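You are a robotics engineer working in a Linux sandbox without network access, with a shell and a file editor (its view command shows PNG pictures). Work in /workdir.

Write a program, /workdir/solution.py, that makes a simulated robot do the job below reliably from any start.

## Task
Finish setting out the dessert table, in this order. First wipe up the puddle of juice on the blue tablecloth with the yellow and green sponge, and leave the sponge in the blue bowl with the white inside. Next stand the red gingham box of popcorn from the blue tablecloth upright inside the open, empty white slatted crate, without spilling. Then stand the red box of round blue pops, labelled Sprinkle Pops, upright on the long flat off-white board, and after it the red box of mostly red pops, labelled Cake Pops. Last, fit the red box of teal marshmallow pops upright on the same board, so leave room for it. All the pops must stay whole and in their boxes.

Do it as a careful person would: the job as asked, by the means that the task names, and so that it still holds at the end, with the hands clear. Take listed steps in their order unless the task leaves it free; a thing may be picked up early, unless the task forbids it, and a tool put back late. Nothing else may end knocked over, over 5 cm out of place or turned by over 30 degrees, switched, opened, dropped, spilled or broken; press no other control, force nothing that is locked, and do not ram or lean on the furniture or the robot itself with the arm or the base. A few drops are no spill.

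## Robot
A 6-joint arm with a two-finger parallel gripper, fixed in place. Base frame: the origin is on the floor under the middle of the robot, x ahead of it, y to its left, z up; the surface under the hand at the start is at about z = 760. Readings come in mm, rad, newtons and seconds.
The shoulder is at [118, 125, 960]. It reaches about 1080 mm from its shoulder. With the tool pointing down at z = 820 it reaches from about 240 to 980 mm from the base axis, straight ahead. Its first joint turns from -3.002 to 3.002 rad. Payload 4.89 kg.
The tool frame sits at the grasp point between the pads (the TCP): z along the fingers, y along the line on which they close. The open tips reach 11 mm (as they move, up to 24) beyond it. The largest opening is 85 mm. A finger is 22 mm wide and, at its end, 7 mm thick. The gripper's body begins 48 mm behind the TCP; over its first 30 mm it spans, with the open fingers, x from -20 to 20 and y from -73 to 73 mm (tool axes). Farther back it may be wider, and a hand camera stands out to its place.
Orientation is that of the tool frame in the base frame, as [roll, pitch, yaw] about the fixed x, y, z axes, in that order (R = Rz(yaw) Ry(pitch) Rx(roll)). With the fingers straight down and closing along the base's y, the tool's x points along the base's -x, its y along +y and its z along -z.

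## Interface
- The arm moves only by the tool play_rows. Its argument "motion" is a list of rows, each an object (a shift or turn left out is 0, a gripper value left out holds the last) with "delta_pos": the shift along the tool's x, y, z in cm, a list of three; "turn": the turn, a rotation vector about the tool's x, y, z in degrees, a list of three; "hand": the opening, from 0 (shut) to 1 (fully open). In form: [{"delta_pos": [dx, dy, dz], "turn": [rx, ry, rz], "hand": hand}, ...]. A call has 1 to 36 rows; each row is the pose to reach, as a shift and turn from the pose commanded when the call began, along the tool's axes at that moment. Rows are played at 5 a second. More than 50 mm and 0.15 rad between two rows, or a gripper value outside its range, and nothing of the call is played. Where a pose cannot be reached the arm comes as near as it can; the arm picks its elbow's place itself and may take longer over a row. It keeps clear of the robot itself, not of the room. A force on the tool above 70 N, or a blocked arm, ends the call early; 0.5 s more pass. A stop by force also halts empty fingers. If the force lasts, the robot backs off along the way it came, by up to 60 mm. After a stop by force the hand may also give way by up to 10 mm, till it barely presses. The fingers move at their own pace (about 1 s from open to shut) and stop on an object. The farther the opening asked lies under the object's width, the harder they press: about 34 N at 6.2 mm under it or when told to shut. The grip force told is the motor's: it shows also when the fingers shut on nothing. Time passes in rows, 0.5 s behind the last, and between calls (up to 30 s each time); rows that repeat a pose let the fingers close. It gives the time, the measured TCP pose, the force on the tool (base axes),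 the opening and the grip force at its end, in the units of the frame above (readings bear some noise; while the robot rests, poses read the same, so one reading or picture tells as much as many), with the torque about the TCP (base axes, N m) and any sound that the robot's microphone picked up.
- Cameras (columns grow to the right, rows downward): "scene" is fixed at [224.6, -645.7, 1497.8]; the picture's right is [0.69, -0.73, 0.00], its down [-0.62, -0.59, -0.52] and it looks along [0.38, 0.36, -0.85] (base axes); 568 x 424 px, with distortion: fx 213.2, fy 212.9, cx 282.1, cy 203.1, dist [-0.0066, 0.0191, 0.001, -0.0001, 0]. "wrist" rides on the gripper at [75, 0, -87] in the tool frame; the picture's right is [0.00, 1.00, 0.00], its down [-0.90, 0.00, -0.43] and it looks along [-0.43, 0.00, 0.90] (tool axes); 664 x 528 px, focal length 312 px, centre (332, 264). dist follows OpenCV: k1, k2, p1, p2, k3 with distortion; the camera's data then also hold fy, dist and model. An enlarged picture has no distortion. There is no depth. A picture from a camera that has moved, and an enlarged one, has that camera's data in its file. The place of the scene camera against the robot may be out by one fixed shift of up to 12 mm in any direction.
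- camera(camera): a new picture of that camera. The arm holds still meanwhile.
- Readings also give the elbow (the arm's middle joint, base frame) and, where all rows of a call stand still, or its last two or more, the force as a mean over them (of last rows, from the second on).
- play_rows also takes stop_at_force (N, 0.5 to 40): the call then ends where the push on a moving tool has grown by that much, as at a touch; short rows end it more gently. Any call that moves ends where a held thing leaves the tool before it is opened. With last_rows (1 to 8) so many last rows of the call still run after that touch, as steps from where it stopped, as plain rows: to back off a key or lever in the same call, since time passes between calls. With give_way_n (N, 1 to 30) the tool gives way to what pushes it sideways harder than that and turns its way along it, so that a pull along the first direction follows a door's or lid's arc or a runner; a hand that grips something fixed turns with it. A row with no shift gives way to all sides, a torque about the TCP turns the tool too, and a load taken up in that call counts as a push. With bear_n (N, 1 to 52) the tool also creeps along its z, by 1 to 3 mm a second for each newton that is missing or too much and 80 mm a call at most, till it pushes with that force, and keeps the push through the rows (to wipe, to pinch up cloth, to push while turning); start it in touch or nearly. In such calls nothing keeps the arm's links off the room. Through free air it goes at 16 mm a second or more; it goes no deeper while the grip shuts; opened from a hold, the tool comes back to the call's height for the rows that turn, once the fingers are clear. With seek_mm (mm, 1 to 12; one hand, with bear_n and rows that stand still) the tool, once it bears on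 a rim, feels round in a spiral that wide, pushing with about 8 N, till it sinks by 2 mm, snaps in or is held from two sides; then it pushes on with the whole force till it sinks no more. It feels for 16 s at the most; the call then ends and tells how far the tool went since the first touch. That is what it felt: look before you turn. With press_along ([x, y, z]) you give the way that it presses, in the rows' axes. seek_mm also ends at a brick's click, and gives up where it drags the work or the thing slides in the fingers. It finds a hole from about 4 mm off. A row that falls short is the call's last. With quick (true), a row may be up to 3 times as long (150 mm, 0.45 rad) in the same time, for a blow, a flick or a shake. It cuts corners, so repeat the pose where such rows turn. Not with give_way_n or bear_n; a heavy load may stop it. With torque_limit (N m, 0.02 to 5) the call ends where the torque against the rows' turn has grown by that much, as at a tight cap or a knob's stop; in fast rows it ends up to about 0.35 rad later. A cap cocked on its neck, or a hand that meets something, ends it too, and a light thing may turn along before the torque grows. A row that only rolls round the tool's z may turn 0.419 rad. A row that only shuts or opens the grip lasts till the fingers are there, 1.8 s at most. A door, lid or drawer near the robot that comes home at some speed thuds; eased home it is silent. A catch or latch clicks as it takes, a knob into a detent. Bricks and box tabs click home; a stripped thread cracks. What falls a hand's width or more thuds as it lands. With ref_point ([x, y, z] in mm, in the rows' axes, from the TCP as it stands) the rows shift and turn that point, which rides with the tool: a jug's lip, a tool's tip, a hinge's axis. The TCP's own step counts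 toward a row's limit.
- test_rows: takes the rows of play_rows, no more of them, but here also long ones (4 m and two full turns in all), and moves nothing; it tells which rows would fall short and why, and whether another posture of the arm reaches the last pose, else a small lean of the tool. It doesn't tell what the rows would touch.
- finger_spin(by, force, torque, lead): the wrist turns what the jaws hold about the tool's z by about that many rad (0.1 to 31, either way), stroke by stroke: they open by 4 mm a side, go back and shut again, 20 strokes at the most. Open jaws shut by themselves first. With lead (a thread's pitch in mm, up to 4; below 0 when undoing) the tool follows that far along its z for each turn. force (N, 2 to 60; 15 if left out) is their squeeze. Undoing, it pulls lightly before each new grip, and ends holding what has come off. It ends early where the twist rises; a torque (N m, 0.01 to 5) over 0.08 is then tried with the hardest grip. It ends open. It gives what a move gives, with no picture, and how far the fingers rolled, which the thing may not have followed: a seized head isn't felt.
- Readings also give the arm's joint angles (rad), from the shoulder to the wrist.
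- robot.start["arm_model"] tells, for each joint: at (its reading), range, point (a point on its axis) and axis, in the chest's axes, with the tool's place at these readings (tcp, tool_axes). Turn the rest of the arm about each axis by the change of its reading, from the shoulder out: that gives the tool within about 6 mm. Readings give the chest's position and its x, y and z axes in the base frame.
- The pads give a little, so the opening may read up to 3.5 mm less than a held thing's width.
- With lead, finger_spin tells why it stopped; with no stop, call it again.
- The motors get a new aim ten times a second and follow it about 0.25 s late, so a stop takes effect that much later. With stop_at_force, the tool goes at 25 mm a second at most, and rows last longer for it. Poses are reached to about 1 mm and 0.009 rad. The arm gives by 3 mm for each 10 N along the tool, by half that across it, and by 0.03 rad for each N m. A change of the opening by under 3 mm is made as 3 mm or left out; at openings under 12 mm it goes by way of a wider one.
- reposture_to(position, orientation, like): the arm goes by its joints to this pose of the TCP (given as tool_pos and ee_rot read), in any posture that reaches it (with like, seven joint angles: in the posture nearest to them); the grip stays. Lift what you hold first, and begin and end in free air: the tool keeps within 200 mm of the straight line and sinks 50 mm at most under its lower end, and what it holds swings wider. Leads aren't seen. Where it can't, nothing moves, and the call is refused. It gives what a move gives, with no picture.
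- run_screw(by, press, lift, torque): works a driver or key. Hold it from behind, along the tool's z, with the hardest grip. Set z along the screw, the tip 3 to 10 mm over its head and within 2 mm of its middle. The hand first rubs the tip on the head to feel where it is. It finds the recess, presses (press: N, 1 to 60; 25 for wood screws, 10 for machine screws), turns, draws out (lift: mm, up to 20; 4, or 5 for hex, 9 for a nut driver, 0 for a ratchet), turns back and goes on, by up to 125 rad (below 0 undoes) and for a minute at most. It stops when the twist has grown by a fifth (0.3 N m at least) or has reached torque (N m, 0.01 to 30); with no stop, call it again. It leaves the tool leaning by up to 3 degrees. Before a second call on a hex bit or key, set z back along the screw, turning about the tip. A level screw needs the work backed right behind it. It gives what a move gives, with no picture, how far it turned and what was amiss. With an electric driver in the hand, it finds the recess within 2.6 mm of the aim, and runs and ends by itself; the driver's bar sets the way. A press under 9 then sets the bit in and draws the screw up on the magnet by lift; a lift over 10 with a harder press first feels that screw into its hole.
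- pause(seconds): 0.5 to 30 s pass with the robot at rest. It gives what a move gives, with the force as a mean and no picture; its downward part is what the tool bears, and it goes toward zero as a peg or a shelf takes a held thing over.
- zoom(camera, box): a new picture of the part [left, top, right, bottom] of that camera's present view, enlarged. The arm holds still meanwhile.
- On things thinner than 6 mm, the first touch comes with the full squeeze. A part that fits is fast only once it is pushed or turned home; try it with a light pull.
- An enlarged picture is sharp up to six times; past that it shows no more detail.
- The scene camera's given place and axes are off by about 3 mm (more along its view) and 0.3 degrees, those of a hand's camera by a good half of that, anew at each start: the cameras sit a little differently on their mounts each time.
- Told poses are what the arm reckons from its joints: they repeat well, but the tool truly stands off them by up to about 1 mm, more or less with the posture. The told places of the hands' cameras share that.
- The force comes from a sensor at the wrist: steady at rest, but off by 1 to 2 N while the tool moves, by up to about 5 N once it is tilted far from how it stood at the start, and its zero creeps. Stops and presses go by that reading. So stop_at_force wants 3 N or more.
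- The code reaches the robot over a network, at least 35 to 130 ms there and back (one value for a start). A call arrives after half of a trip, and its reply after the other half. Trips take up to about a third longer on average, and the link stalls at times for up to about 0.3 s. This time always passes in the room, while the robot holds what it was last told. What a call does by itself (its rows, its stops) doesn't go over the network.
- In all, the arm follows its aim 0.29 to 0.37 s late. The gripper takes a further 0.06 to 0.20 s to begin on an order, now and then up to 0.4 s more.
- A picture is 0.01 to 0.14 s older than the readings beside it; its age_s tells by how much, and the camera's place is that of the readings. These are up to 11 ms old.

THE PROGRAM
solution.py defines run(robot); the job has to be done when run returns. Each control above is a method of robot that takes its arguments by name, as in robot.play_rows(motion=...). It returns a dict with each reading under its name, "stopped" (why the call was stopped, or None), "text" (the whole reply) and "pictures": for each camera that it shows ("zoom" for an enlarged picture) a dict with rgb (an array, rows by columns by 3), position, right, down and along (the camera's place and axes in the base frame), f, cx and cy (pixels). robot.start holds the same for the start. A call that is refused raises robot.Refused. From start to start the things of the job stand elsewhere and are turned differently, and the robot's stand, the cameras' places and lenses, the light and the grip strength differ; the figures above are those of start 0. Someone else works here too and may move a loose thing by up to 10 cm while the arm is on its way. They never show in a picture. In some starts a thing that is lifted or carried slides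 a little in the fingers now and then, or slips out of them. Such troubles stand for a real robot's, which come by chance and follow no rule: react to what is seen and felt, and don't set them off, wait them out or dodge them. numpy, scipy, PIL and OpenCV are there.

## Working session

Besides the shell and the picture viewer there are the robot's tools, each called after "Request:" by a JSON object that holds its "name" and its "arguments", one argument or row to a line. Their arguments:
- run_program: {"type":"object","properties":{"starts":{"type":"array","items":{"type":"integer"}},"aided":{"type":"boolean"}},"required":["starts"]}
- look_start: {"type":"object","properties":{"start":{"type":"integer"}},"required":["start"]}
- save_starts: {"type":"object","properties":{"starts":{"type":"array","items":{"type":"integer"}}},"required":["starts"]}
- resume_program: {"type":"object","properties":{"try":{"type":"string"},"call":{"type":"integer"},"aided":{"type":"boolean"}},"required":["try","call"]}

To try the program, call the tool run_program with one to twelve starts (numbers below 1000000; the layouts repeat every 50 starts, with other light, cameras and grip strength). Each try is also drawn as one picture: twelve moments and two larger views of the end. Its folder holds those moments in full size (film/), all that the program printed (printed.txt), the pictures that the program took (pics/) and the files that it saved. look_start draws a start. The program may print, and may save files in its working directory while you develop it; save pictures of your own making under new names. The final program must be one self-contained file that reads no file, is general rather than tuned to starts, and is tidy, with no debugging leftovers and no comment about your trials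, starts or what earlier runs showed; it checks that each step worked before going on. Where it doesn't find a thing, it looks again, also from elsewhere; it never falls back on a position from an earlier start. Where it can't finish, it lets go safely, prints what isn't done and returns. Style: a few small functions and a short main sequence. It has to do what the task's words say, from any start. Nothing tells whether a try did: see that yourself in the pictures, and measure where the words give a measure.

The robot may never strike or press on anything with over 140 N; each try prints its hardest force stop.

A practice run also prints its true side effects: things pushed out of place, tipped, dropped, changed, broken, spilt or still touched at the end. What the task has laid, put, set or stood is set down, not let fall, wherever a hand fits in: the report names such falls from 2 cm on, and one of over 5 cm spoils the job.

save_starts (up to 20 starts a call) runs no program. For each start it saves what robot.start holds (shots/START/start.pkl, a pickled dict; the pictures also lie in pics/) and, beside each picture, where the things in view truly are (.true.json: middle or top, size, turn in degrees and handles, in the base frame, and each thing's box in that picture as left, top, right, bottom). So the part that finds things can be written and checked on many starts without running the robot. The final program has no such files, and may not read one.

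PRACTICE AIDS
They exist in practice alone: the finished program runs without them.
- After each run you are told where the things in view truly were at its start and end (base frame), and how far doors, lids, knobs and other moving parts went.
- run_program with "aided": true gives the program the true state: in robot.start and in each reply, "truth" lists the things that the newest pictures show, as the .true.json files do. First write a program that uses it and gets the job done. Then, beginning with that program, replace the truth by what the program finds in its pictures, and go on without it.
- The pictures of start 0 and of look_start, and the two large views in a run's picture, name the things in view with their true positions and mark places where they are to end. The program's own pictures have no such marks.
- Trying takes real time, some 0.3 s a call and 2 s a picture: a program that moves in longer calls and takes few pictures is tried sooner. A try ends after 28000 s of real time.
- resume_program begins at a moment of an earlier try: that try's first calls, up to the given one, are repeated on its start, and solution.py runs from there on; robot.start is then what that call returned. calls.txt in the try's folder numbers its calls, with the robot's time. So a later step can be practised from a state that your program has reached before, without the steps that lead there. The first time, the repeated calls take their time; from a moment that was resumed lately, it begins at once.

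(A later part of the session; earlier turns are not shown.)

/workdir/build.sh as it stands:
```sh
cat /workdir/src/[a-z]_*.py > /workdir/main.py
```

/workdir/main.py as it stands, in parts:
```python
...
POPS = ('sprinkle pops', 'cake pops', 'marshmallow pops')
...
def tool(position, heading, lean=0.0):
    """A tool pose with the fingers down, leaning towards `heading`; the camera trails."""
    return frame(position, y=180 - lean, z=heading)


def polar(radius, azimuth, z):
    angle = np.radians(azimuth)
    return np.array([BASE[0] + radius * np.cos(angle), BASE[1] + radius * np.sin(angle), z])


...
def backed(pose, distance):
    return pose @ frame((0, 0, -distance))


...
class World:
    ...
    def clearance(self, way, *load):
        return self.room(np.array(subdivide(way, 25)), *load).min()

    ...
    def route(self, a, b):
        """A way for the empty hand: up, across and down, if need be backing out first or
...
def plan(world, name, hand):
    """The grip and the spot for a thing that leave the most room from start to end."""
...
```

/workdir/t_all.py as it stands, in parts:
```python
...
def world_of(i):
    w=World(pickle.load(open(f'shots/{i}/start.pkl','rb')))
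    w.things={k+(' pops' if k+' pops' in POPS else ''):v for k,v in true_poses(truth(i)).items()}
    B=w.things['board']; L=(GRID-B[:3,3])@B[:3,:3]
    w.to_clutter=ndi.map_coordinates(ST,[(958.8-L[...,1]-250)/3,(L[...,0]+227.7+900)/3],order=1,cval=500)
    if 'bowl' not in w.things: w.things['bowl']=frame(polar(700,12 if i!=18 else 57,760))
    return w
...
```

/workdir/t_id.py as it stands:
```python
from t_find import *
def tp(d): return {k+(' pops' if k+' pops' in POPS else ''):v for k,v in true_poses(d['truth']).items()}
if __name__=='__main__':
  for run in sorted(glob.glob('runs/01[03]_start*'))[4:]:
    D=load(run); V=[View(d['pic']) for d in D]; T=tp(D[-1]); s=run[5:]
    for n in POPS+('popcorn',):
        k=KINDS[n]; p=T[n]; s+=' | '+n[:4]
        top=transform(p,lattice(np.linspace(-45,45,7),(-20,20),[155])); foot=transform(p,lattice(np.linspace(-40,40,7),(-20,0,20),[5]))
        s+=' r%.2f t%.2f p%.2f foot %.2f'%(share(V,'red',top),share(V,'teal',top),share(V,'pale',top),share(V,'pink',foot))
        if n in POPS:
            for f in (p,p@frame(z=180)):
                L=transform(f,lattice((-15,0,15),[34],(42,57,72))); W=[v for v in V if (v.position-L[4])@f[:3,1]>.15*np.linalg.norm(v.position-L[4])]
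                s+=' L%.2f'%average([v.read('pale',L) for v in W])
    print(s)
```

Request:
{"name": "run_program", "arguments": {
  "starts": [830,831,833,835,836,837,838,840]
}}

```text
start 830: the program ran to its end; ended at 618 s after 284 calls; force stops 0; side effects: none; picture: runs/041_start830/film.png
truly, at the start (base frame, mm): sponge middle [173.0, -375.0, 776.0]; spare bowl top [690.0, 122.0, 768.0], turned -145.0 degrees; gingham popcorn box middle [194.0, -556.0, 842.0], turned -84.0 degrees; right popcorn crate top [541.0, -868.0, 766.0], turned -157.0 degrees; sprinkle pop box middle [580.0, -438.0, 816.0], turned -135.0 degrees; long white board middle [803.0, -553.0, 764.0], turned -135.0 degrees; cake pop box middle [672.0, -276.0, 816.0], turned -135.0 degrees; marshmallow pop box middle [368.0, -438.0, 816.0], turned -135.0 degrees; marshmallow pop middle [356.0, -430.0, 865.0], turned -135.0 degrees; marshmallow pop middle [323.0, -463.0, 864.0], turned -134.0 degrees; marshmallow pop middle [369.0, -460.0, 868.0], turned -135.0 degrees; marshmallow pop middle [372.0, -414.0, 864.0], turned -135.0 degrees; marshmallow pop middle [353.0, -475.0, 865.0], turned -136.0 degrees; marshmallow pop middle [341.0, -446.0, 859.0], turned -134.0 degrees; marshmallow pop middle [385.0, -444.0, 866.0], turned -135.0 degrees; marshmallow pop middle [401.0, -427.0, 862.0], turned -134.0 degrees
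truly, at the end (base frame, mm): gingham popcorn box middle [544.0, -869.0, 848.0], turned -66.0 degrees; sprinkle pop box middle [722.0, -634.0, 825.0], turned 135.0 degrees; long white board middle [803.0, -553.0, 764.0], turned -135.0 degrees; cake pop box middle [890.0, -468.0, 825.0], turned 135.0 degrees; marshmallow pop box middle [806.0, -551.0, 825.0], turned 135.0 degrees; blue sprinkle cake pop middle [693.0, -638.0, 882.0], turned 135.0 degrees; blue sprinkle cake pop middle [715.0, -661.0, 883.0], turned 136.0 degrees; blue sprinkle cake pop middle [712.0, -604.0, 873.0], turned 135.0 degrees; blue sprinkle cake pop middle [737.0, -682.0, 884.0], turned 136.0 degrees; chocolate cake pop middle [735.0, -627.0, 869.0], turned 135.0 degrees; marshmallow pop middle [769.0, -535.0, 874.0], turned 134.0 degrees; marshmallow pop middle [785.0, -551.0, 877.0], turned 136.0 degrees; marshmallow pop middle [782.0, -506.0, 873.0], turned 136.0 degrees; marshmallow pop middle [801.0, -567.0, 875.0], turned 135.0 degrees; marshmallow pop middle [799.0, -524.0, 868.0], turned 135.0 degrees; marshmallow pop middle [814.0, -538.0, 874.0], turned 135.0 degrees
FAKE bowl 54
Looking again: the bowl is no longer where it was.
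FAKE sprinkle pops 52
Looking again: the sprinkle pops is no longer where it was.
FAKE cake pops 48
Looking again: the cake pops is no longer where it was.
The dessert table is set out.

start 831: the program ran to its end; ended at 572 s after 254 calls; force stops 0; side effects: none; picture: runs/041_start831/film.png
truly, at the start (base frame, mm): sponge middle [271.0, -227.0, 776.0]; spare bowl top [651.0, 28.0, 768.0], turned -135.0 degrees; gingham popcorn box middle [162.0, -470.0, 842.0], turned 81.0 degrees; sprinkle pop box middle [580.0, -438.0, 816.0], turned -135.0 degrees; long white board middle [803.0, -553.0, 764.0], turned -135.0 degrees; cake pop box middle [672.0, -276.0, 816.0], turned -135.0 degrees; marshmallow pop box middle [368.0, -438.0, 816.0], turned -135.0 degrees; serving bowl middle [651.0, 28.0, 810.0], turned -135.0 degrees; red cake pop middle [694.0, -233.0, 861.0], turned -136.0 degrees; red cake pop middle [711.0, -259.0, 862.0], turned -134.0 degrees; red cake pop middle [665.0, -263.0, 855.0], turned -135.0 degrees; red cake pop middle [686.0, -285.0, 864.0], turned -135.0 degrees; blue sprinkle cake pop middle [661.0, -310.0, 863.0], turned -136.0 degrees; striped menu card middle [884.0, -97.0, 802.0], turned -100.0 degrees; wrapped whale biscuit middle [969.0, -48.0, 831.0], turned -98.0 degrees; wrapped lifebuoy biscuit middle [966.0, -47.0, 813.0], turned -100.0 degrees
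truly, at the end (base frame, mm): sponge middle [651.0, 25.0, 784.0]; gingham popcorn box middle [540.0, -867.0, 848.0], turned 114.0 degrees; sprinkle pop box middle [724.0, -635.0, 825.0], turned 135.0 degrees; long white board middle [803.0, -553.0, 764.0], turned -135.0 degrees; cake pop box middle [889.0, -467.0, 825.0], turned 136.0 degrees; marshmallow pop box middle [804.0, -553.0, 825.0], turned 136.0 degrees; blue sprinkle cake pop middle [695.0, -640.0, 882.0], turned 135.0 degrees; blue sprinkle cake pop middle [717.0, -662.0, 883.0], turned 136.0 degrees; blue sprinkle cake pop middle [714.0, -606.0, 873.0], turned 146.0 degrees; blue sprinkle cake pop middle [739.0, -683.0, 884.0], turned 136.0 degrees; marshmallow pop middle [766.0, -538.0, 874.0], turned 136.0 degrees; chocolate cake pop middle [737.0, -629.0, 869.0], turned 135.0 degrees; marshmallow pop middle [782.0, -554.0, 877.0], turned 138.0 degrees; marshmallow pop middle [778.0, -508.0, 873.0], turned 116.0 degrees; marshmallow pop middle [799.0, -569.0, 874.0], turned 137.0 degrees; marshmallow pop middle [795.0, -526.0, 868.0], turned 137.0 degrees
FAKE popcorn 47
Looking again: the popcorn is no longer where it was.
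FAKE board 49
Looking again: the board is no longer where it was.
FAKE marshmallow pops 41
Looking again: the marshmallow pops is no longer where it was.
The dessert table is set out.

start 833: the program ran to its end; ended at 567 s after 251 calls; force stops 0; side effects: none; picture: runs/041_start833/film.png
truly, at the start (base frame, mm): sponge middle [264.0, -325.0, 776.0]; spare bowl top [686.0, 64.0, 768.0], turned -135.0 degrees; gingham popcorn box middle [138.0, -523.0, 842.0], turned -49.0 degrees; sprinkle pop box middle [615.0, -403.0, 816.0], turned -135.0 degrees; long white board middle [839.0, -518.0, 764.0], turned -135.0 degrees; cake pop box middle [707.0, -240.0, 816.0], turned -135.0 degrees; marshmallow pop box middle [403.0, -403.0, 816.0], turned -135.0 degrees; red cake pop middle [730.0, -198.0, 861.0], turned -136.0 degrees; serving bowl middle [686.0, 64.0, 810.0], turned -135.0 degrees; red cake pop middle [700.0, -227.0, 855.0], turned -135.0 degrees; red cake pop middle [747.0, -224.0, 862.0], turned -134.0 degrees; red cake pop middle [721.0, -250.0, 864.0], turned -135.0 degrees; blue sprinkle cake pop middle [697.0, -274.0, 863.0], turned -136.0 degrees
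truly, at the end (base frame, mm): sponge middle [686.0, 62.0, 784.0]; gingham popcorn box middle [578.0, -830.0, 848.0], turned 113.0 degrees; sprinkle pop box middle [758.0, -604.0, 825.0], turned 134.0 degrees; long white board middle [839.0, -518.0, 764.0], turned -135.0 degrees; cake pop box middle [927.0, -437.0, 825.0], turned 135.0 degrees; marshmallow pop box middle [841.0, -518.0, 825.0], turned 135.0 degrees; blue sprinkle cake pop middle [730.0, -607.0, 882.0], turned 133.0 degrees; blue sprinkle cake pop middle [751.0, -630.0, 883.0], turned 134.0 degrees; blue sprinkle cake pop middle [749.0, -573.0, 873.0], turned 136.0 degrees; blue sprinkle cake pop middle [773.0, -652.0, 884.0], turned 135.0 degrees; chocolate cake pop middle [772.0, -597.0, 869.0], turned 134.0 degrees; marshmallow pop middle [804.0, -502.0, 874.0], turned 134.0 degrees; marshmallow pop middle [820.0, -518.0, 877.0], turned 135.0 degrees; marshmallow pop middle [836.0, -534.0, 874.0], turned 135.0 degrees; marshmallow pop middle [817.0, -473.0, 873.0], turned 136.0 degrees; wrapped sailboat biscuit middle [595.0, -645.0, 831.0], turned -168.0 degrees
truly, parts that move: right medium pinwheel vanes turns from 0 (shut) to 360 (open) degrees: 0 at the start, 0 to 0 on the way, 0 at the end
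FAKE sponge 67
Looking again: the sponge is no longer where it was.
FAKE board 69
Looking again: the board is no longer where it was.
FAKE marshmallow pops 65
Looking again: the marshmallow pops is no longer where it was.
The dessert table is set out.

start 835: the program ran to its end; ended at 559 s after 229 calls; force stops 0; side effects: none; picture: runs/041_start835/film.png
truly, at the start (base frame, mm): sponge middle [196.0, -292.0, 776.0]; spare bowl top [723.0, 145.0, 768.0], turned 50.0 degrees; gingham popcorn box middle [113.0, -401.0, 842.0], turned -67.0 degrees; sprinkle pop box middle [615.0, -403.0, 816.0], turned -135.0 degrees; long white board middle [839.0, -517.0, 764.0], turned -135.0 degrees; cake pop box middle [707.0, -240.0, 816.0], turned -135.0 degrees; marshmallow pop box middle [403.0, -403.0, 816.0], turned -135.0 degrees; marshmallow pop middle [407.0, -378.0, 864.0], turned -135.0 degrees; marshmallow pop middle [425.0, -362.0, 859.0], turned -136.0 degrees; marshmallow pop middle [391.0, -395.0, 865.0], turned -135.0 degrees; marshmallow pop middle [436.0, -392.0, 862.0], turned -134.0 degrees; marshmallow pop middle [420.0, -408.0, 866.0], turned -135.0 degrees; marshmallow pop middle [404.0, -425.0, 868.0], turned -135.0 degrees; marshmallow pop middle [376.0, -411.0, 859.0], turned -134.0 degrees; marshmallow pop middle [388.0, -440.0, 865.0], turned -136.0 degrees; marshmallow pop middle [359.0, -428.0, 864.0], turned -134.0 degrees
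truly, at the end (base frame, mm): sponge middle [736.0, 121.0, 793.0]; spare bowl top [723.0, 145.0, 768.0], turned 50.0 degrees; gingham popcorn box middle [578.0, -832.0, 848.0], turned 115.0 degrees; sprinkle pop box middle [759.0, -600.0, 825.0], turned 135.0 degrees; long white board middle [839.0, -517.0, 764.0], turned -135.0 degrees; cake pop box middle [926.0, -433.0, 825.0], turned 134.0 degrees; marshmallow pop box middle [841.0, -516.0, 825.0], turned 135.0 degrees; blue sprinkle cake pop middle [731.0, -604.0, 882.0], turned 135.0 degrees; blue sprinkle cake pop middle [753.0, -627.0, 883.0], turned 136.0 degrees; blue sprinkle cake pop middle [749.0, -570.0, 873.0], turned 141.0 degrees; blue sprinkle cake pop middle [775.0, -648.0, 884.0], turned 136.0 degrees; chocolate cake pop middle [773.0, -593.0, 869.0], turned 135.0 degrees; marshmallow pop middle [804.0, -500.0, 874.0], turned 134.0 degrees; marshmallow pop middle [819.0, -516.0, 877.0], turned 136.0 degrees; marshmallow pop middle [835.0, -532.0, 875.0], turned 135.0 degrees; marshmallow pop middle [816.0, -471.0, 873.0], turned 136.0 degrees
truly, parts that move: right medium pinwheel vanes turns from 0 (shut) to 360 (open) degrees: 0 at the start, 0 to 0 on the way, 0 at the end
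FAKE sponge 69
Looking again: the sponge is no longer where it was.
FAKE bowl 22
FAKE popcorn 59
Looking again: the popcorn is no longer where it was.
The dessert table is set out.

start 836: the program ran to its end; ended at 507 s after 237 calls; force stops 1, the hardest at 70 N; side effects: mallow pop broken; picture: runs/041_start836/film.png
truly, at the start (base frame, mm): sponge middle [332.0, -240.0, 776.0]; spare bowl top [666.0, 93.0, 768.0], turned -49.0 degrees; gingham popcorn box middle [168.0, -539.0, 842.0], turned -33.0 degrees; sprinkle pop box middle [580.0, -438.0, 816.0], turned -135.0 degrees; long white board middle [803.0, -553.0, 764.0], turned -135.0 degrees; cake pop box middle [672.0, -276.0, 816.0], turned -135.0 degrees; marshmallow pop box middle [368.0, -438.0, 816.0], turned -135.0 degrees; red cake pop middle [694.0, -233.0, 861.0], turned -136.0 degrees; red cake pop middle [665.0, -263.0, 855.0], turned -135.0 degrees; red cake pop middle [712.0, -259.0, 862.0], turned -134.0 degrees; red cake pop middle [686.0, -285.0, 864.0], turned -135.0 degrees; blue sprinkle cake pop middle [661.0, -310.0, 863.0], turned -136.0 degrees; serving bowl middle [666.0, 93.0, 810.0], turned -49.0 degrees; blue sprinkle cake pop middle [628.0, -423.0, 875.0], turned -134.0 degrees; chocolate cake pop middle [573.0, -425.0, 860.0], turned -135.0 degrees; blue sprinkle cake pop middle [607.0, -445.0, 874.0], turned -135.0 degrees
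truly, at the end (base frame, mm): sponge middle [626.0, 115.0, 801.0]; gingham popcorn box middle [541.0, -863.0, 848.0], turned 114.0 degrees; sprinkle pop box middle [720.0, -638.0, 825.0], turned 133.0 degrees; long white board middle [803.0, -553.0, 764.0], turned -135.0 degrees; cake pop box middle [888.0, -469.0, 825.0], turned 135.0 degrees; marshmallow pop box middle [807.0, -557.0, 825.0], turned 133.0 degrees; blue sprinkle cake pop middle [691.0, -641.0, 882.0], turned 133.0 degrees; blue sprinkle cake pop middle [713.0, -664.0, 883.0], turned 134.0 degrees; blue sprinkle cake pop middle [711.0, -608.0, 873.0], turned 134.0 degrees; blue sprinkle cake pop middle [734.0, -686.0, 884.0], turned 134.0 degrees; chocolate cake pop middle [733.0, -632.0, 869.0], turned 133.0 degrees; marshmallow pop middle [769.0, -538.0, 872.0], turned 137.0 degrees; marshmallow pop middle [783.0, -554.0, 875.0], turned 138.0 degrees; marshmallow pop middle [798.0, -571.0, 873.0], turned 137.0 degrees; marshmallow pop middle [781.0, -509.0, 864.0], turned 138.0 degrees; marshmallow pop middle [798.0, -527.0, 866.0], turned 143.0 degrees
truly, parts that move: right medium pinwheel vanes turns from 0 (shut) to 360 (open) degrees: 0 at the start, 0 to 0 on the way, 0 at the end
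FAKE bowl 51
FAKE cake pops 75
Looking again: the cake pops is no longer where it was.
FAKE marshmallow pops 96
Looking again: the arm did not get through: stopped in row 8: the force on the tool passed its limit at 70 N (the readings are from after the stop); the commanded pose is now the measured one.
The dessert table is set out.

start 837: the program ran to its end; ended at 522 s after 238 calls; force stops 0; side effects: none; picture: runs/041_start837/film.png
truly, at the start (base frame, mm): sponge middle [373.0, -201.0, 776.0]; spare bowl top [767.0, 115.0, 768.0], turned 51.0 degrees; gingham popcorn box middle [158.0, -448.0, 842.0], turned 68.0 degrees; right popcorn crate top [647.0, -832.0, 766.0], turned -157.0 degrees; sprinkle pop box middle [686.0, -403.0, 816.0], turned -135.0 degrees; long white board middle [909.0, -517.0, 764.0], turned -135.0 degrees; cake pop box middle [778.0, -240.0, 816.0], turned -135.0 degrees; marshmallow pop box middle [474.0, -403.0, 816.0], turned -135.0 degrees; serving bowl middle [767.0, 115.0, 810.0], turned 51.0 degrees
truly, at the end (base frame, mm): sponge middle [764.0, 112.0, 785.0]; gingham popcorn box middle [649.0, -824.0, 848.0], turned 114.0 degrees; right popcorn crate top [647.0, -832.0, 766.0], turned -157.0 degrees; sprinkle pop box middle [839.0, -574.0, 825.0], turned 136.0 degrees; long white board middle [909.0, -517.0, 764.0], turned -135.0 degrees; cake pop box middle [1003.0, -406.0, 825.0], turned 135.0 degrees; marshmallow pop box middle [923.0, -492.0, 825.0], turned 135.0 degrees; blue sprinkle cake pop middle [811.0, -579.0, 882.0], turned 136.0 degrees; blue sprinkle cake pop middle [833.0, -601.0, 883.0], turned 136.0 degrees; blue sprinkle cake pop middle [829.0, -544.0, 873.0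], turned 136.0 degrees; blue sprinkle cake pop middle [855.0, -622.0, 884.0], turned 137.0 degrees; chocolate cake pop middle [853.0, -568.0, 869.0], turned 136.0 degrees; marshmallow pop middle [886.0, -476.0, 874.0], turned 134.0 degrees; marshmallow pop middle [901.0, -492.0, 877.0], turned 135.0 degrees; wrapped sailboat biscuit middle [666.0, -645.0, 831.0], turned -168.0 degrees; marshmallow pop middle [898.0, -447.0, 873.0], turned 136.0 degrees
truly, parts that move: right medium pinwheel vanes turns from 0 (shut) to 360 (open) degrees: 0 at the start, 0 to 0 on the way, 0 at the end
FAKE popcorn 28
Looking again: the popcorn is no longer where it was.
FAKE sprinkle pops 32
Looking again: the sprinkle pops is no longer where it was.
FAKE board 27
The dessert table is set out.

start 838: the program ran to its end; ended at 492 s after 219 calls; force stops 0; side effects: none; picture: runs/041_start838/film.png
truly, at the start (base frame, mm): sponge middle [360.0, -203.0, 776.0]; spare bowl top [618.0, 34.0, 768.0], turned -134.0 degrees; gingham popcorn box middle [115.0, -480.0, 842.0], turned -166.0 degrees; sprinkle pop box middle [615.0, -403.0, 816.0], turned -135.0 degrees; long white board middle [839.0, -517.0, 764.0], turned -135.0 degrees; cake pop box middle [707.0, -240.0, 816.0], turned -135.0 degrees; marshmallow pop box middle [403.0, -403.0, 816.0], turned -135.0 degrees; blue sprinkle cake pop middle [697.0, -274.0, 863.0], turned -136.0 degrees; red cake pop middle [700.0, -227.0, 855.0], turned -135.0 degrees; red cake pop middle [722.0, -249.0, 864.0], turned -135.0 degrees; red cake pop middle [730.0, -197.0, 861.0], turned -136.0 degrees; blue sprinkle cake pop middle [663.0, -388.0, 875.0], turned -134.0 degrees; red cake pop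 middle [747.0, -224.0, 862.0], turned -134.0 degrees; chocolate cake pop middle [609.0, -389.0, 860.0], turned -135.0 degrees; blue sprinkle cake pop middle [642.0, -409.0, 874.0], turned -135.0 degrees; blue sprinkle cake pop middle [585.0, -413.0, 864.0], turned -134.0 degrees
truly, at the end (base frame, mm): sponge middle [618.0, 34.0, 784.0]; gingham popcorn box middle [576.0, -826.0, 848.0], turned -66.0 degrees; sprinkle pop box middle [730.0, -631.0, 825.0], turned 133.0 degrees; long white board middle [839.0, -517.0, 764.0], turned -135.0 degrees; cake pop box middle [899.0, -466.0, 825.0], turned 134.0 degrees; marshmallow pop box middle [813.0, -546.0, 825.0], turned 134.0 degrees; blue sprinkle cake pop middle [701.0, -634.0, 882.0], turned 133.0 degrees; blue sprinkle cake pop middle [723.0, -657.0, 883.0], turned 133.0 degrees; blue sprinkle cake pop middle [721.0, -600.0, 873.0], turned 134.0 degrees; blue sprinkle cake pop middle [743.0, -679.0, 884.0], turned 134.0 degrees; marshmallow pop middle [777.0, -530.0, 874.0], turned 133.0 degrees; chocolate cake pop middle [743.0, -625.0, 869.0], turned 133.0 degrees; marshmallow pop middle [792.0, -547.0, 877.0], turned 134.0 degrees; marshmallow pop middle [790.0, -501.0, 873.0], turned 135.0 degrees; marshmallow pop middle [808.0, -563.0, 874.0], turned 134.0 degrees; marshmallow pop middle [806.0, -519.0, 868.0], turned 134.0 degrees
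FAKE sponge 35
Looking again: the sponge is no longer where it was.
FAKE board 37
FAKE cake pops 34
Looking again: the cake pops is no longer where it was.
The dessert table is set out.

start 840: the program ran to its end; ended at 853 s after 320 calls; force stops 0; side effects: none; picture: runs/041_start840/film.png
truly, at the start (base frame, mm): sponge middle [380.0, -144.0, 776.0]; spare bowl top [725.0, 165.0, 768.0], turned -136.0 degrees; gingham popcorn box middle [107.0, -478.0, 842.0], turned -6.0 degrees; sprinkle pop box middle [651.0, -368.0, 816.0], turned -135.0 degrees; long white board middle [874.0, -482.0, 764.0], turned -135.0 degrees; cake pop box middle [742.0, -205.0, 816.0], turned -135.0 degrees; marshmallow pop box middle [438.0, -368.0, 816.0], turned -135.0 degrees; marshmallow pop middle [394.0, -392.0, 864.0], turned -134.0 degrees; marshmallow pop middle [423.0, -405.0, 865.0], turned -136.0 degrees; marshmallow pop middle [411.0, -375.0, 859.0], turned -134.0 degrees; marshmallow pop middle [439.0, -389.0, 868.0], turned -135.0 degrees; marshmallow pop middle [426.0, -359.0, 865.0], turned -135.0 degrees; marshmallow pop middle [455.0, -373.0, 866.0], turned -135.0 degrees; marshmallow pop middle [443.0, -343.0, 864.0], turned -135.0 degrees; wrapped lifebuoy biscuit middle [288.0, -694.0, 831.0], turned -164.0 degrees; marshmallow pop middle [471.0, -356.0, 862.0], turned -134.0 degrees
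truly, at the end (base frame, mm): sponge middle [559.0, -163.0, 776.0]; spare bowl top [725.0, 165.0, 768.0], turned -136.0 degrees; gingham popcorn box middle [107.0, -478.0, 842.0], turned -6.0 degrees; right popcorn crate top [612.0, -797.0, 766.0], turned -157.0 degrees; sprinkle pop box middle [651.0, -368.0, 816.0], turned -135.0 degrees; long white board middle [874.0, -482.0, 764.0], turned -135.0 degrees; cake pop box middle [742.0, -205.0, 816.0], turned -135.0 degrees; marshmallow pop box middle [438.0, -368.0, 816.0], turned -135.0 degrees; right medium pinwheel vanes middle [479.0, -1015.0, 1193.0], turned to 0.0 degrees (shut 0.0, open 360.0); wrapped lifebuoy biscuit middle [288.0, -694.0, 831.0], turned -164.0 degrees; shredded paper tuft middle [411.0, -1011.0, 1006.0], turned -157.0 degrees; wrapped lifebuoy biscuit middle [289.0, -694.0, 813.0], turned -167.0 degrees; right small pinwheel vanes middle [187.0, -1150.0, 1161.0], turned to 0.0 degrees (shut 0.0, open 360.0); wrapped sailboat biscuit middle [289.0, -695.0, 795.0], turned -168.0 degrees; wrapped whale biscuit middle [403.0, -664.0, 831.0], turned -164.0 degrees; shredded paper tuft middle [523.0, -964.0, 1006.0], turned -157.0 degrees
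truly, parts that move: right medium pinwheel vanes turns from 0 (shut) to 360 (open) degrees: 0 at the start, 0 to 0 on the way, 0 at the end; right small pinwheel vanes turns from 0 (shut) to 360 (open) degrees: 0 at the start, 0 to 0 on the way, 0 at the end; right large pinwheel vanes turns from 0 (shut) to 360 (open) degrees: -0 at the start, -0 to -0 on the way, -0 at the end
FAKE sponge 35
Looking again: the sponge is no longer where it was.
FAKE bowl 78
Looking again: the bowl is no longer where it was.
Looking again: not found: juice.
Looking again: not found: juice.
Looking again: not found: juice.
Looking again: not found: juice.
Looking again: not found: juice.
Looking again: not found: juice.
Looking again: not found: juice.
Looking again: not found: juice.
Looking again: not found: juice.
Looking again: not found: juice.
Looking again: not found: juice.
Looking again: not found: juice.
Looking again: not found: juice.
Not done: juice, sponge, popcorn, sprinkle pops, cake pops, marshmallow pops
```

```bash
cd /workdir && sh build.sh; cp main.py solution.py; grep -v "^juice\|^withdraw" runs/041_start836/log.txt | awk '/^FAKE marsh/{f=1} f{print; n++} n>8{exit}' | cut -c1-220; echo; grep -v "^withdraw" runs/041_start840/log.txt | awk '/^FAKE bowl/{f=1} f{print; n++} n>60{exit}' | grep -v "look\|^moved $" | cut -c1-160; python - <<'E'
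from t_all import *
import collections
for i in range(0,50,4):
    w=world_of(i); at=tool(polar(790,-73,1200),117,-28); s=str(i)
    w.things.pop('sponge'); w.things.pop('popcorn')
    for n in POPS:
        grip,spot=plan(w,n,at); take=w.things[n]@grip
        s+=' | %s '%n[:3]+' '.join('%.0f%s'%(w.clearance([backed(take,d),take],n),'' if w.route(at,backed(take,d)) else 'x') for d in (120,160,195,230))
        w.things[n]=spot; at=backed(spot@grip,120)
    print(s)
E
```

```text
FAKE marshmallow pops 96 (367 -437 760 44.9) (390 -344 760 42.3)
plan marshmallow pops lean 70 x -34 spot (803 -551 769 -44.9) access 22 19
  look 75
moved bow 0.04
   play 8 None {} [ 279.9 -446.3  914.8] F [-1.2  0.9  7.6] w 86.1 0.0 stopped in row 8: the force on the tool passed its limit at 70 N (the 
TROUBLE in pick the arm did not get through: stopped in row 8: the force on the tool passed its limit at 70 N (the readings are from after the stop); the commanded pose is now the measured one
   play 1 85.0 {} [ 279.7 -446.1  916.5] F [-0.5  1.4  7. ] w 86.1 0.5 
  look 76
  look 77

FAKE bowl 78 (724 164 760 0.0) (730 87 760 0.0)
plan sponge lean 0 x 0 spot (730 87 768 60.0) access 48 29
sight sponge(381 -147 760 167.0) q 0.64
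sight sponge(379 -146 760 165.3) q 0.75
sight sponge(381 -147 760 165.8) q 0.79
   play 13 None {'stop_at_force': 7} [ 380.6 -147.3  790.8] F [ 0.  -0.1  0.3] w 85.2 0.0 
   play 1 46 {} [ 381.5 -147.5  792. ] F [-0.5  1.   4.7] w 47.2 7.3 
   play 1 42.95 {} [ 381.4 -147.5  792. ] F [-0.7  0.6  5.4] w 45.6 7.5 
grasp done t=150
pick done t=150
carry done t=164
   play 16 None {'stop_at_force': 4.5} [ 457.3 -148.1  795.2] F [-0.6  0.   2.2] w 44.8 6.7 stopped in row 12: the force on the tool changed by as much as was a
   play 20 None {'bear_n': 6} [ 457.7 -146.4  791.2] F [3.2 3.1 5.2] w 45.2 7.5 
   play 23 None {'bear_n': 6} [ 487.7 -178.7  790.7] F [3.5 3.2 5.8] w 45.2 6.7 
moved bow 0.33
TROUBLE in carry the bowl is no longer where it was
TROUBLE in wipe the bowl is no longer where it was
   play 24 None {'stop_at_force': 4.5} [ 558.9 -163.1  909.4] F [-0.1  0.  -0.1] w 44.4 5.8 
   play 24 None {'stop_at_force': 4.5} [ 558.5 -163.4  799.8] F [ 0.1 -0.1  0.4] w 44.4 5.7 
   play 13 None {'stop_at_force': 4.5} [ 558.6 -163.3  794.9] F [-0.4 -0.3  3.1] w 44.8 6.9 stopped in row 7: the force on the tool changed by as much as was as
   play 1 85.0 {} [ 558.7 -163.4  794.1] F [-0.2 -0.2  0.4] w 84.8 0.1 
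set_down done t=198
   play 1 85.0 {} [ 558.7 -163.4  794.1] F [-0.1 -0.2  0.4] w 84.8 0.1 
moved bow 0.26
juice 0
update bowl(725 163 760 0.0)0.74 crat(613 -798 760 23.7)0.72 boar(879 -481 760 45.0)0.45 spon(558 -164 760 136.2)0.88 popc(105 -480 760 177.0)0.38 spri(651 -368
0 | spr 35 35 35 35 | cak 20 20 20 20 | mar 36 36 36 36
4 | spr 35 35 35 35 | cak 21 21 21 21 | mar 38 36 35 35
8 | spr 35 35 35 35 | cak 19 19 19 19 | mar 37 37 36 36
12 | spr 36 36 36 36 | cak 21 21 21 21 | mar 38 38 38 38
16 | spr 35 35 35 35 | cak 20 20 20 20 | mar 36 36 36 36
20 | spr 35 35 35 35 | cak 19 19 19 19 | mar 37 37 36 36
24 | spr 35 35 35 35 | cak 26 26 26 26 | mar 34 34 35 35
28 | spr 35 35 35 35 | cak 20 20 20 20 | mar 37 36 37 36
32 | spr 35 35 35 35 | cak 26 26 26 26 | mar 34 34 35 35
36 | spr 35 35 35 35 | cak 19 19 19 19 | mar 37 37 36 36
40 | spr 36 36 36 36 | cak 24 24 24 24 | mar 36 36 36 36
44 | spr 35 35 35 35 | cak 17 17 17 17 | mar 36 36 36 36
48 | spr 36 36 36 36 | cak 24 24 24 24 | mar 36 36 36 36
```

```bash
cd /workdir; md5sum solution.py main.py good_039.py; wc -l src/*.py; cat src/d_act.py
```

```text
1f6689be4dbbdc706ea21044979f5861  solution.py
1f6689be4dbbdc706ea21044979f5861  main.py
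1f6689be4dbbdc706ea21044979f5861  good_039.py
  157 src/a_head.py
  333 src/b_see.py
  409 src/c_plan.py
  326 src/d_act.py
 1225 total
# ---------------------------------------------------------------- moving

class Arm:
    """The robot, driven by poses in the base frame."""

    def __init__(self, robot):
        self.robot, self.reading, self.opening, self.hold = robot, robot.start, OPEN, None

    @property
    def pose(self):
        roll, pitch, yaw = np.degrees(self.reading['ee_rot'])
        return frame(self.reading['tool_pos'], x=roll, y=pitch, z=yaw)

    def look(self):
        picture = self.robot.camera(camera='wrist')['pictures']['wrist']
        return View(picture, self.hold.corners(self.pose) if self.hold else None)

    def play(self, poses, opening=None, **options):
        """One call of rows; whether it was stopped early."""
        rows = [{'delta_pos': list(transform(np.linalg.inv(self.pose), pose[None, :3, 3])[0] / 10),
                 'turn': list(turn_between(self.pose, pose))} for pose in poses]
        if opening is not None:
            self.opening, rows = opening, [{**row, 'hand': opening / OPEN} for row in rows]
        self.reading = self.robot.play_rows(motion=rows, **options)
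        if self.hold and self.reading['gripper_force'] < 2.5:
            self.reading = {**self.robot.pause(seconds=1), 'stopped': self.reading['stopped']}
        if self.hold and self.reading['gripper_force'] < 2.5:
            name, self.hold = self.hold.name, None
            raise Trouble(f'the {name} slipped out of the fingers')
        return bool(self.reading['stopped'])

    def glide(self, way, speed, **options):
        """Go through the poses with a soft start and end; whether it was stopped early."""
        way = [self.pose, *way]
        marks = np.cumsum([0] + [gap(a, b) + 1e-3 for a, b in zip(way, way[1:])])
        calls = int(np.ceil(marks[-1] / speed / 6))
        count = int(np.ceil(marks[-1] / speed / calls * 5)) + 2
        pace = np.minimum(np.minimum(np.arange(count), np.arange(count)[::-1]) + 1, 3)
        for call in range(calls):
            along = (call + np.cumsum(pace) / pace.sum()) / calls * marks[-1]
            places = np.interp(along, marks, np.arange(len(way))).clip(max=len(way) - 1 - 1e-9)
            if self.play([blend(way[int(k)], way[int(k) + 1], k % 1) for k in places], **options):
                return True
        return False

    def move(self, *way, speed=220, **options):
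        stopped = self.glide(way, speed, **options)
        if stopped or gap(self.pose, way[-1]) > 20:
            reason = self.reading['stopped'] or 'it fell short'
            raise Trouble(f'the arm did not get through: {reason}')

    def feel(self, pose, speed):
        """Go towards a pose until something is touched; whether it was."""
        return self.glide([pose], speed, stop_at_force=4.5)

    def squeeze(self, force):
        """Close step by step until the grip is firm enough, and no firmer."""
        for _ in range(4):
            self.play([self.pose], self.opening - 3.05)
            if self.reading['gripper_force'] >= force:
                break
        return self.reading['gripper_force'] > force / 2

    def release(self):
        self.hold = None
        self.play([self.pose], OPEN)


def way_to(arm, world, pose):
    way = world.route(arm.pose, pose)
    if way is None:
        raise Trouble('there is no free way for the arm')
    return way[1:]


def withdraw(arm, world, name):
    """Draw the open fingers straight back from a thing."""
    for reach in range(STANDOFF, 20, -20):
        if world.clearance([backed(arm.pose, 10), backed(arm.pose, reach)], name) > 0:
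            return arm.move(backed(arm.pose, reach), speed=80)


def look_over(arm, world, attempt):
    """Pictures of the table from a near and a far arc; each attempt uses other places."""
    arm.move(*way_to(arm, world, tool(polar(400, 0, 1220), 0, -25)))
    views = [arm.look()]
    table = tablecloth(views)[1]
    ahead = bearing(GRID[table & (RANGE < RANGE[table].min() + 60)].mean(axis=0) - BASE)
    ahead += (0, 9, -5)[attempt % 3]
    inset = (0, 50, 25)[attempt % 3]
    poses = [tool(polar(450 + inset, ahead + turn, 1220), ahead + turn, -5)
             for turn in (-35, -5, 25, 55)]
    poses += [tool(polar(790 - inset, ahead + turn, 1200), ahead + turn + 190, -28)
              for turn in (32, 12, -8, -28)]
    for pose in poses:
        if way := world.route(arm.pose, pose):
            arm.glide(way[1:], 220)
            views.append(arm.look())
    return views


def survey(arm, world, attempt):
    world.update(look_over(arm, world, attempt))
    if world.missing():
        raise Trouble(f"not found: {', '.join(world.missing())}")


def check_table(arm, world):
    """A new picture, in which all must still stand where it was."""
    view = arm.look()
    moved = [name for name in world.moved([view]) if not (arm.hold and name == arm.hold.name)]
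    if moved:
        raise Trouble(f'the {moved[0]} is no longer where it was')
    return view


def sight(arm, world, name, close_views):
    """Look at a thing from where the hand is, and bring its pose up to date."""
    close_views.append(check_table(arm, world))
    known = world.things[name]
    close = fit(name, known, close_views)
    pose = fit(name, known, close_views + world.views, (6, 3, 3, 2))
    if quality(name, pose, close_views, 6) < 0.85 * quality(name, close, close_views, 6):
        pose = close
    if quality(name, pose, close_views) < 0.25 or gap(pose, known) > 70 or shift(pose, known) > 20:
        raise Trouble(f'the {name} is no longer where it was')
    world.things[name] = pose


def watch(arm, world, view):
    """Follow a held box in a picture, unless other things screen it; whether all looks well."""
    hold = arm.hold
    face = transform(hold.pose(arm.pose), hold.face[::10])
    if hold.name not in BOXES or world.screened(hold.name, face, view).mean() > 0.25:
        return True
    return hold.follow(view, arm.pose)


# ---------------------------------------------------------------- the job

def grasp(arm, world, name, grip):
    """Slip the open fingers round a thing and grip it."""
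    arm.move(world.things[name] @ grip, speed=25, stop_at_force=7)
    opening, force = (46, 7) if name == 'sponge' else (KINDS[name].size[1] - 1, 18)
    arm.play([arm.pose], opening)
    if not arm.squeeze(force):
        raise Trouble(f'the fingers missed the {name}')
    arm.hold = Hold(name, world.things.pop(name), arm.pose)
    watch(arm, world, arm.look())


def pick(arm, world, name, grip):
    """Close in on a thing, looking again on the way, and grip it."""
    take = world.things[name] @ grip
    world.tried.append(take)
    far = backed(take, FAR)
    roomy = world.clearance([far, take], name) > 15 and world.route(arm.pose, far)
    *across, entry = way_to(arm, world, far if roomy else backed(take, STANDOFF))
    arm.move(*across)
    check_table(arm, world)
    arm.move(entry)
    close_views = []
    for stop in (STANDOFF, CLOSE) if roomy else (CLOSE,):
        sight(arm, world, name, close_views)
        arm.move(backed(world.things[name] @ grip, stop), speed=120)
    sight(arm, world, name, close_views)
    grasp(arm, world, name, grip)


def legs(hold, way):
    """A way in short legs, each with its pace. Near the table a box goes slowly, so that the
    hand would not run into it after a slip."""
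    ceiling = TABLE + hold.planned[2, 3] + 2 * HOVER if hold.name in BOXES else 0
    for low, stretch in itertools.groupby(subdivide(way, 30)[1:], lambda at: at[2, 3] < ceiling):
        stretch = list(stretch)
        for leg in np.array_split(stretch, len(stretch) // (6 if low else 12) + 1):
            yield leg, {'speed': 45, 'stop_at_force': 7} if low else {'speed': 120}


def carry(arm, world, spot, regrips=5):
    """Take the load to just over a spot. If it slides, set it down and grip it anew."""
    hold = arm.hold
    way = world.haul(arm.pose, spot @ hold.planned, hold.name, hold.planned)[1]
    if way is None:
        raise Trouble(f'there is no free way for the {hold.name}')
    for leg, pace in legs(hold, way[:-1]):
        sag = max(0, hold.landing(spot)[0][2, 3] - way[-1][2, 3])
        arm.move(*lifted(leg, sag), **pace)
        if hold.name in BOXES and arm.reading['gripper_force'] < 16:
            arm.squeeze(16)
        held_well = watch(arm, world, check_table(arm, world)) and not hold.slid()
        if regrips and not held_well and (rest := parking(world, arm.pose, hold)) is not None:
            set_down(arm, world, rest)
            grasp(arm, world, hold.name, hold.planned)
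            return carry(arm, world, spot, regrips - 1)


def wipe(arm, world):
    """Rub the held sponge over the puddle until no juice shows."""
    grip = arm.hold.grip
    around = ndimage.binary_dilation(world.puddle, iterations=10)
    for _ in range(4):
        way = plan_wipe(world, grip)
        carry(arm, world, way[0] @ np.linalg.inv(grip))
        if not arm.feel(lifted(way[0], -12), 12):
            raise Trouble('the sponge did not meet the table')
        for stroke in np.reshape(way, (-1, 3, 4, 4)):
            rise = arm.pose[2, 3] - stroke[0][2, 3]
            arm.glide([lifted(pose, rise) for pose in stroke], 70, bear_n=6,
                      press_along=list(-arm.pose[2, :3]))
        middle = frame(GRID[around].mean(axis=0), z=bearing(way[0][:3, 1]) - 90)
        carry(arm, world, middle @ tool((60, 0, 240), 0) @ np.linalg.inv(grip))
        world.puddle = juice([check_table(arm, world)], around)
        if world.puddle.sum() * CELL ** 2 < 100:
            world.done.add('juice')
            return
    raise Trouble('some juice is left')


def touch_down(arm, world, spot, least_rise, tolerance):
    """Bring the load over a spot and lower it; whether it is then borne about as foreseen."""
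    hold, grip = arm.hold, arm.hold.grip
    touch = hold.landing(spot)[0]
    height = arm.pose[2, 3] - touch[2, 3]
    rise = max(15 - height, least_rise)
    arm.move(lifted(arm.pose, rise), lifted(touch, height + rise), speed=60)
    depth = 14 + max(0, (touch - spot @ hold.planned)[2, 3])
    touched = arm.feel(lifted(touch, 8), 25) or arm.feel(lifted(touch, -depth), 10)
    watch(arm, world, arm.look())
    return ((touched or hold.name == 'sponge') and gap(hold.grip, grip) < 22
            and arm.pose[2, 3] - touch[2, 3] < tolerance)


def roll_upright(arm, world, spot):
    """Roll a box that has pivoted in the pads back on its lowest edge; whether it is upright."""
    hold = arm.hold
    if abs(hold.tilt()) > 3:
        way = hold.landing(spot)
        way[:, :3, 3] += arm.pose[:3, 3] - way[0, :3, 3] - UP
        if not arm.glide(way[1:], 15, stop_at_force=15):
            hold.grip = np.linalg.inv(spot) @ arm.pose
        watch(arm, world, arm.look())
    return abs(hold.tilt()) < 8


def set_down(arm, world, spot):
    """Lower the load until it stands on a spot, and let go."""
    name = arm.hold.name
    for attempt, tolerance in enumerate((8, 12, 35, 35, 35, 35)):
        borne = touch_down(arm, world, spot, 10 * (attempt > 0), tolerance)
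        if borne and roll_upright(arm, world, spot):
            break
    if not borne:
        raise Trouble(f'the {name} would not go down on its spot')
    arm.release()
    world.things[name] = spot


def confirm(world, name, view):
    """See that a thing stands upright and well within its home."""
    pose, home = world.things[name], HOMES[name]
    if name == 'popcorn':
        there = gingham_end(pose, view) > 0.35
    else:
        pose = fit(name, pose, [view])
        there = quality(name, pose, [view]) > 0.35
    if not there or outside(home, world.things[home], pose[:3, 3]) > -45:
        raise Trouble(f'the {name} is not seen standing on its spot')
    world.things[name] = pose
    world.done.add(name)


def put_away(arm, world, name):
    grip, spot = plan(world, name, arm.pose)
    pick(arm, world, name, grip)
    if name == 'sponge' and 'juice' not in world.done:
        wipe(arm, world)
    carry(arm, world, spot)
    set_down(arm, world, spot)
    withdraw(arm, world, name)
    confirm(world, name, arm.look())


def stand_back(arm, world):
    """Raise the hand high over the board and the crate, and see that all is still in place."""
    ahead = bearing((world.things['board'] + world.things['crate'])[:3, 3] / 2 - BASE)
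    arm.move(*way_to(arm, world, tool(polar(780, ahead, 1200), ahead + 190, -28)))
    check_table(arm, world)


def let_go(arm, world, name):
    """Set down what is held, below the hand or where it came from, and draw the hand clear."""
    for _ in range(5):
        try:
            if arm.hold:
                spot = parking(world, arm.pose, arm.hold)
                if spot is None or world.access(name, spot, arm.hold.planned) < 5:
                    carry(arm, world, spot := arm.hold.origin)
                set_down(arm, world, spot)
            arm.release()
            return withdraw(arm, world, name)
        except (Trouble, arm.robot.Refused) as trouble:
            print(f'While letting go: {trouble}.')
    arm.hold = None
    arm.feel(lifted(arm.pose, TABLE + 30 - arm.pose[2, 3]), 25)
    arm.release()


def run(robot):
    arm, world = Arm(robot), World(robot.start)
    for attempt in range(15):
        name = None
        try:
            survey(arm, world, attempt)
            for name in HOMES:
                if name not in world.done:
                    put_away(arm, world, name)
            name = None
            stand_back(arm, world)
            print('The dessert table is set out.')
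            return
        except (Trouble, robot.Refused) as trouble:
            print(f'Looking again: {trouble}.')
            if name:
                let_go(arm, world, name)
    print('Not done:', ', '.join(name for name in ('juice', *HOMES) if name not in world.done))
```

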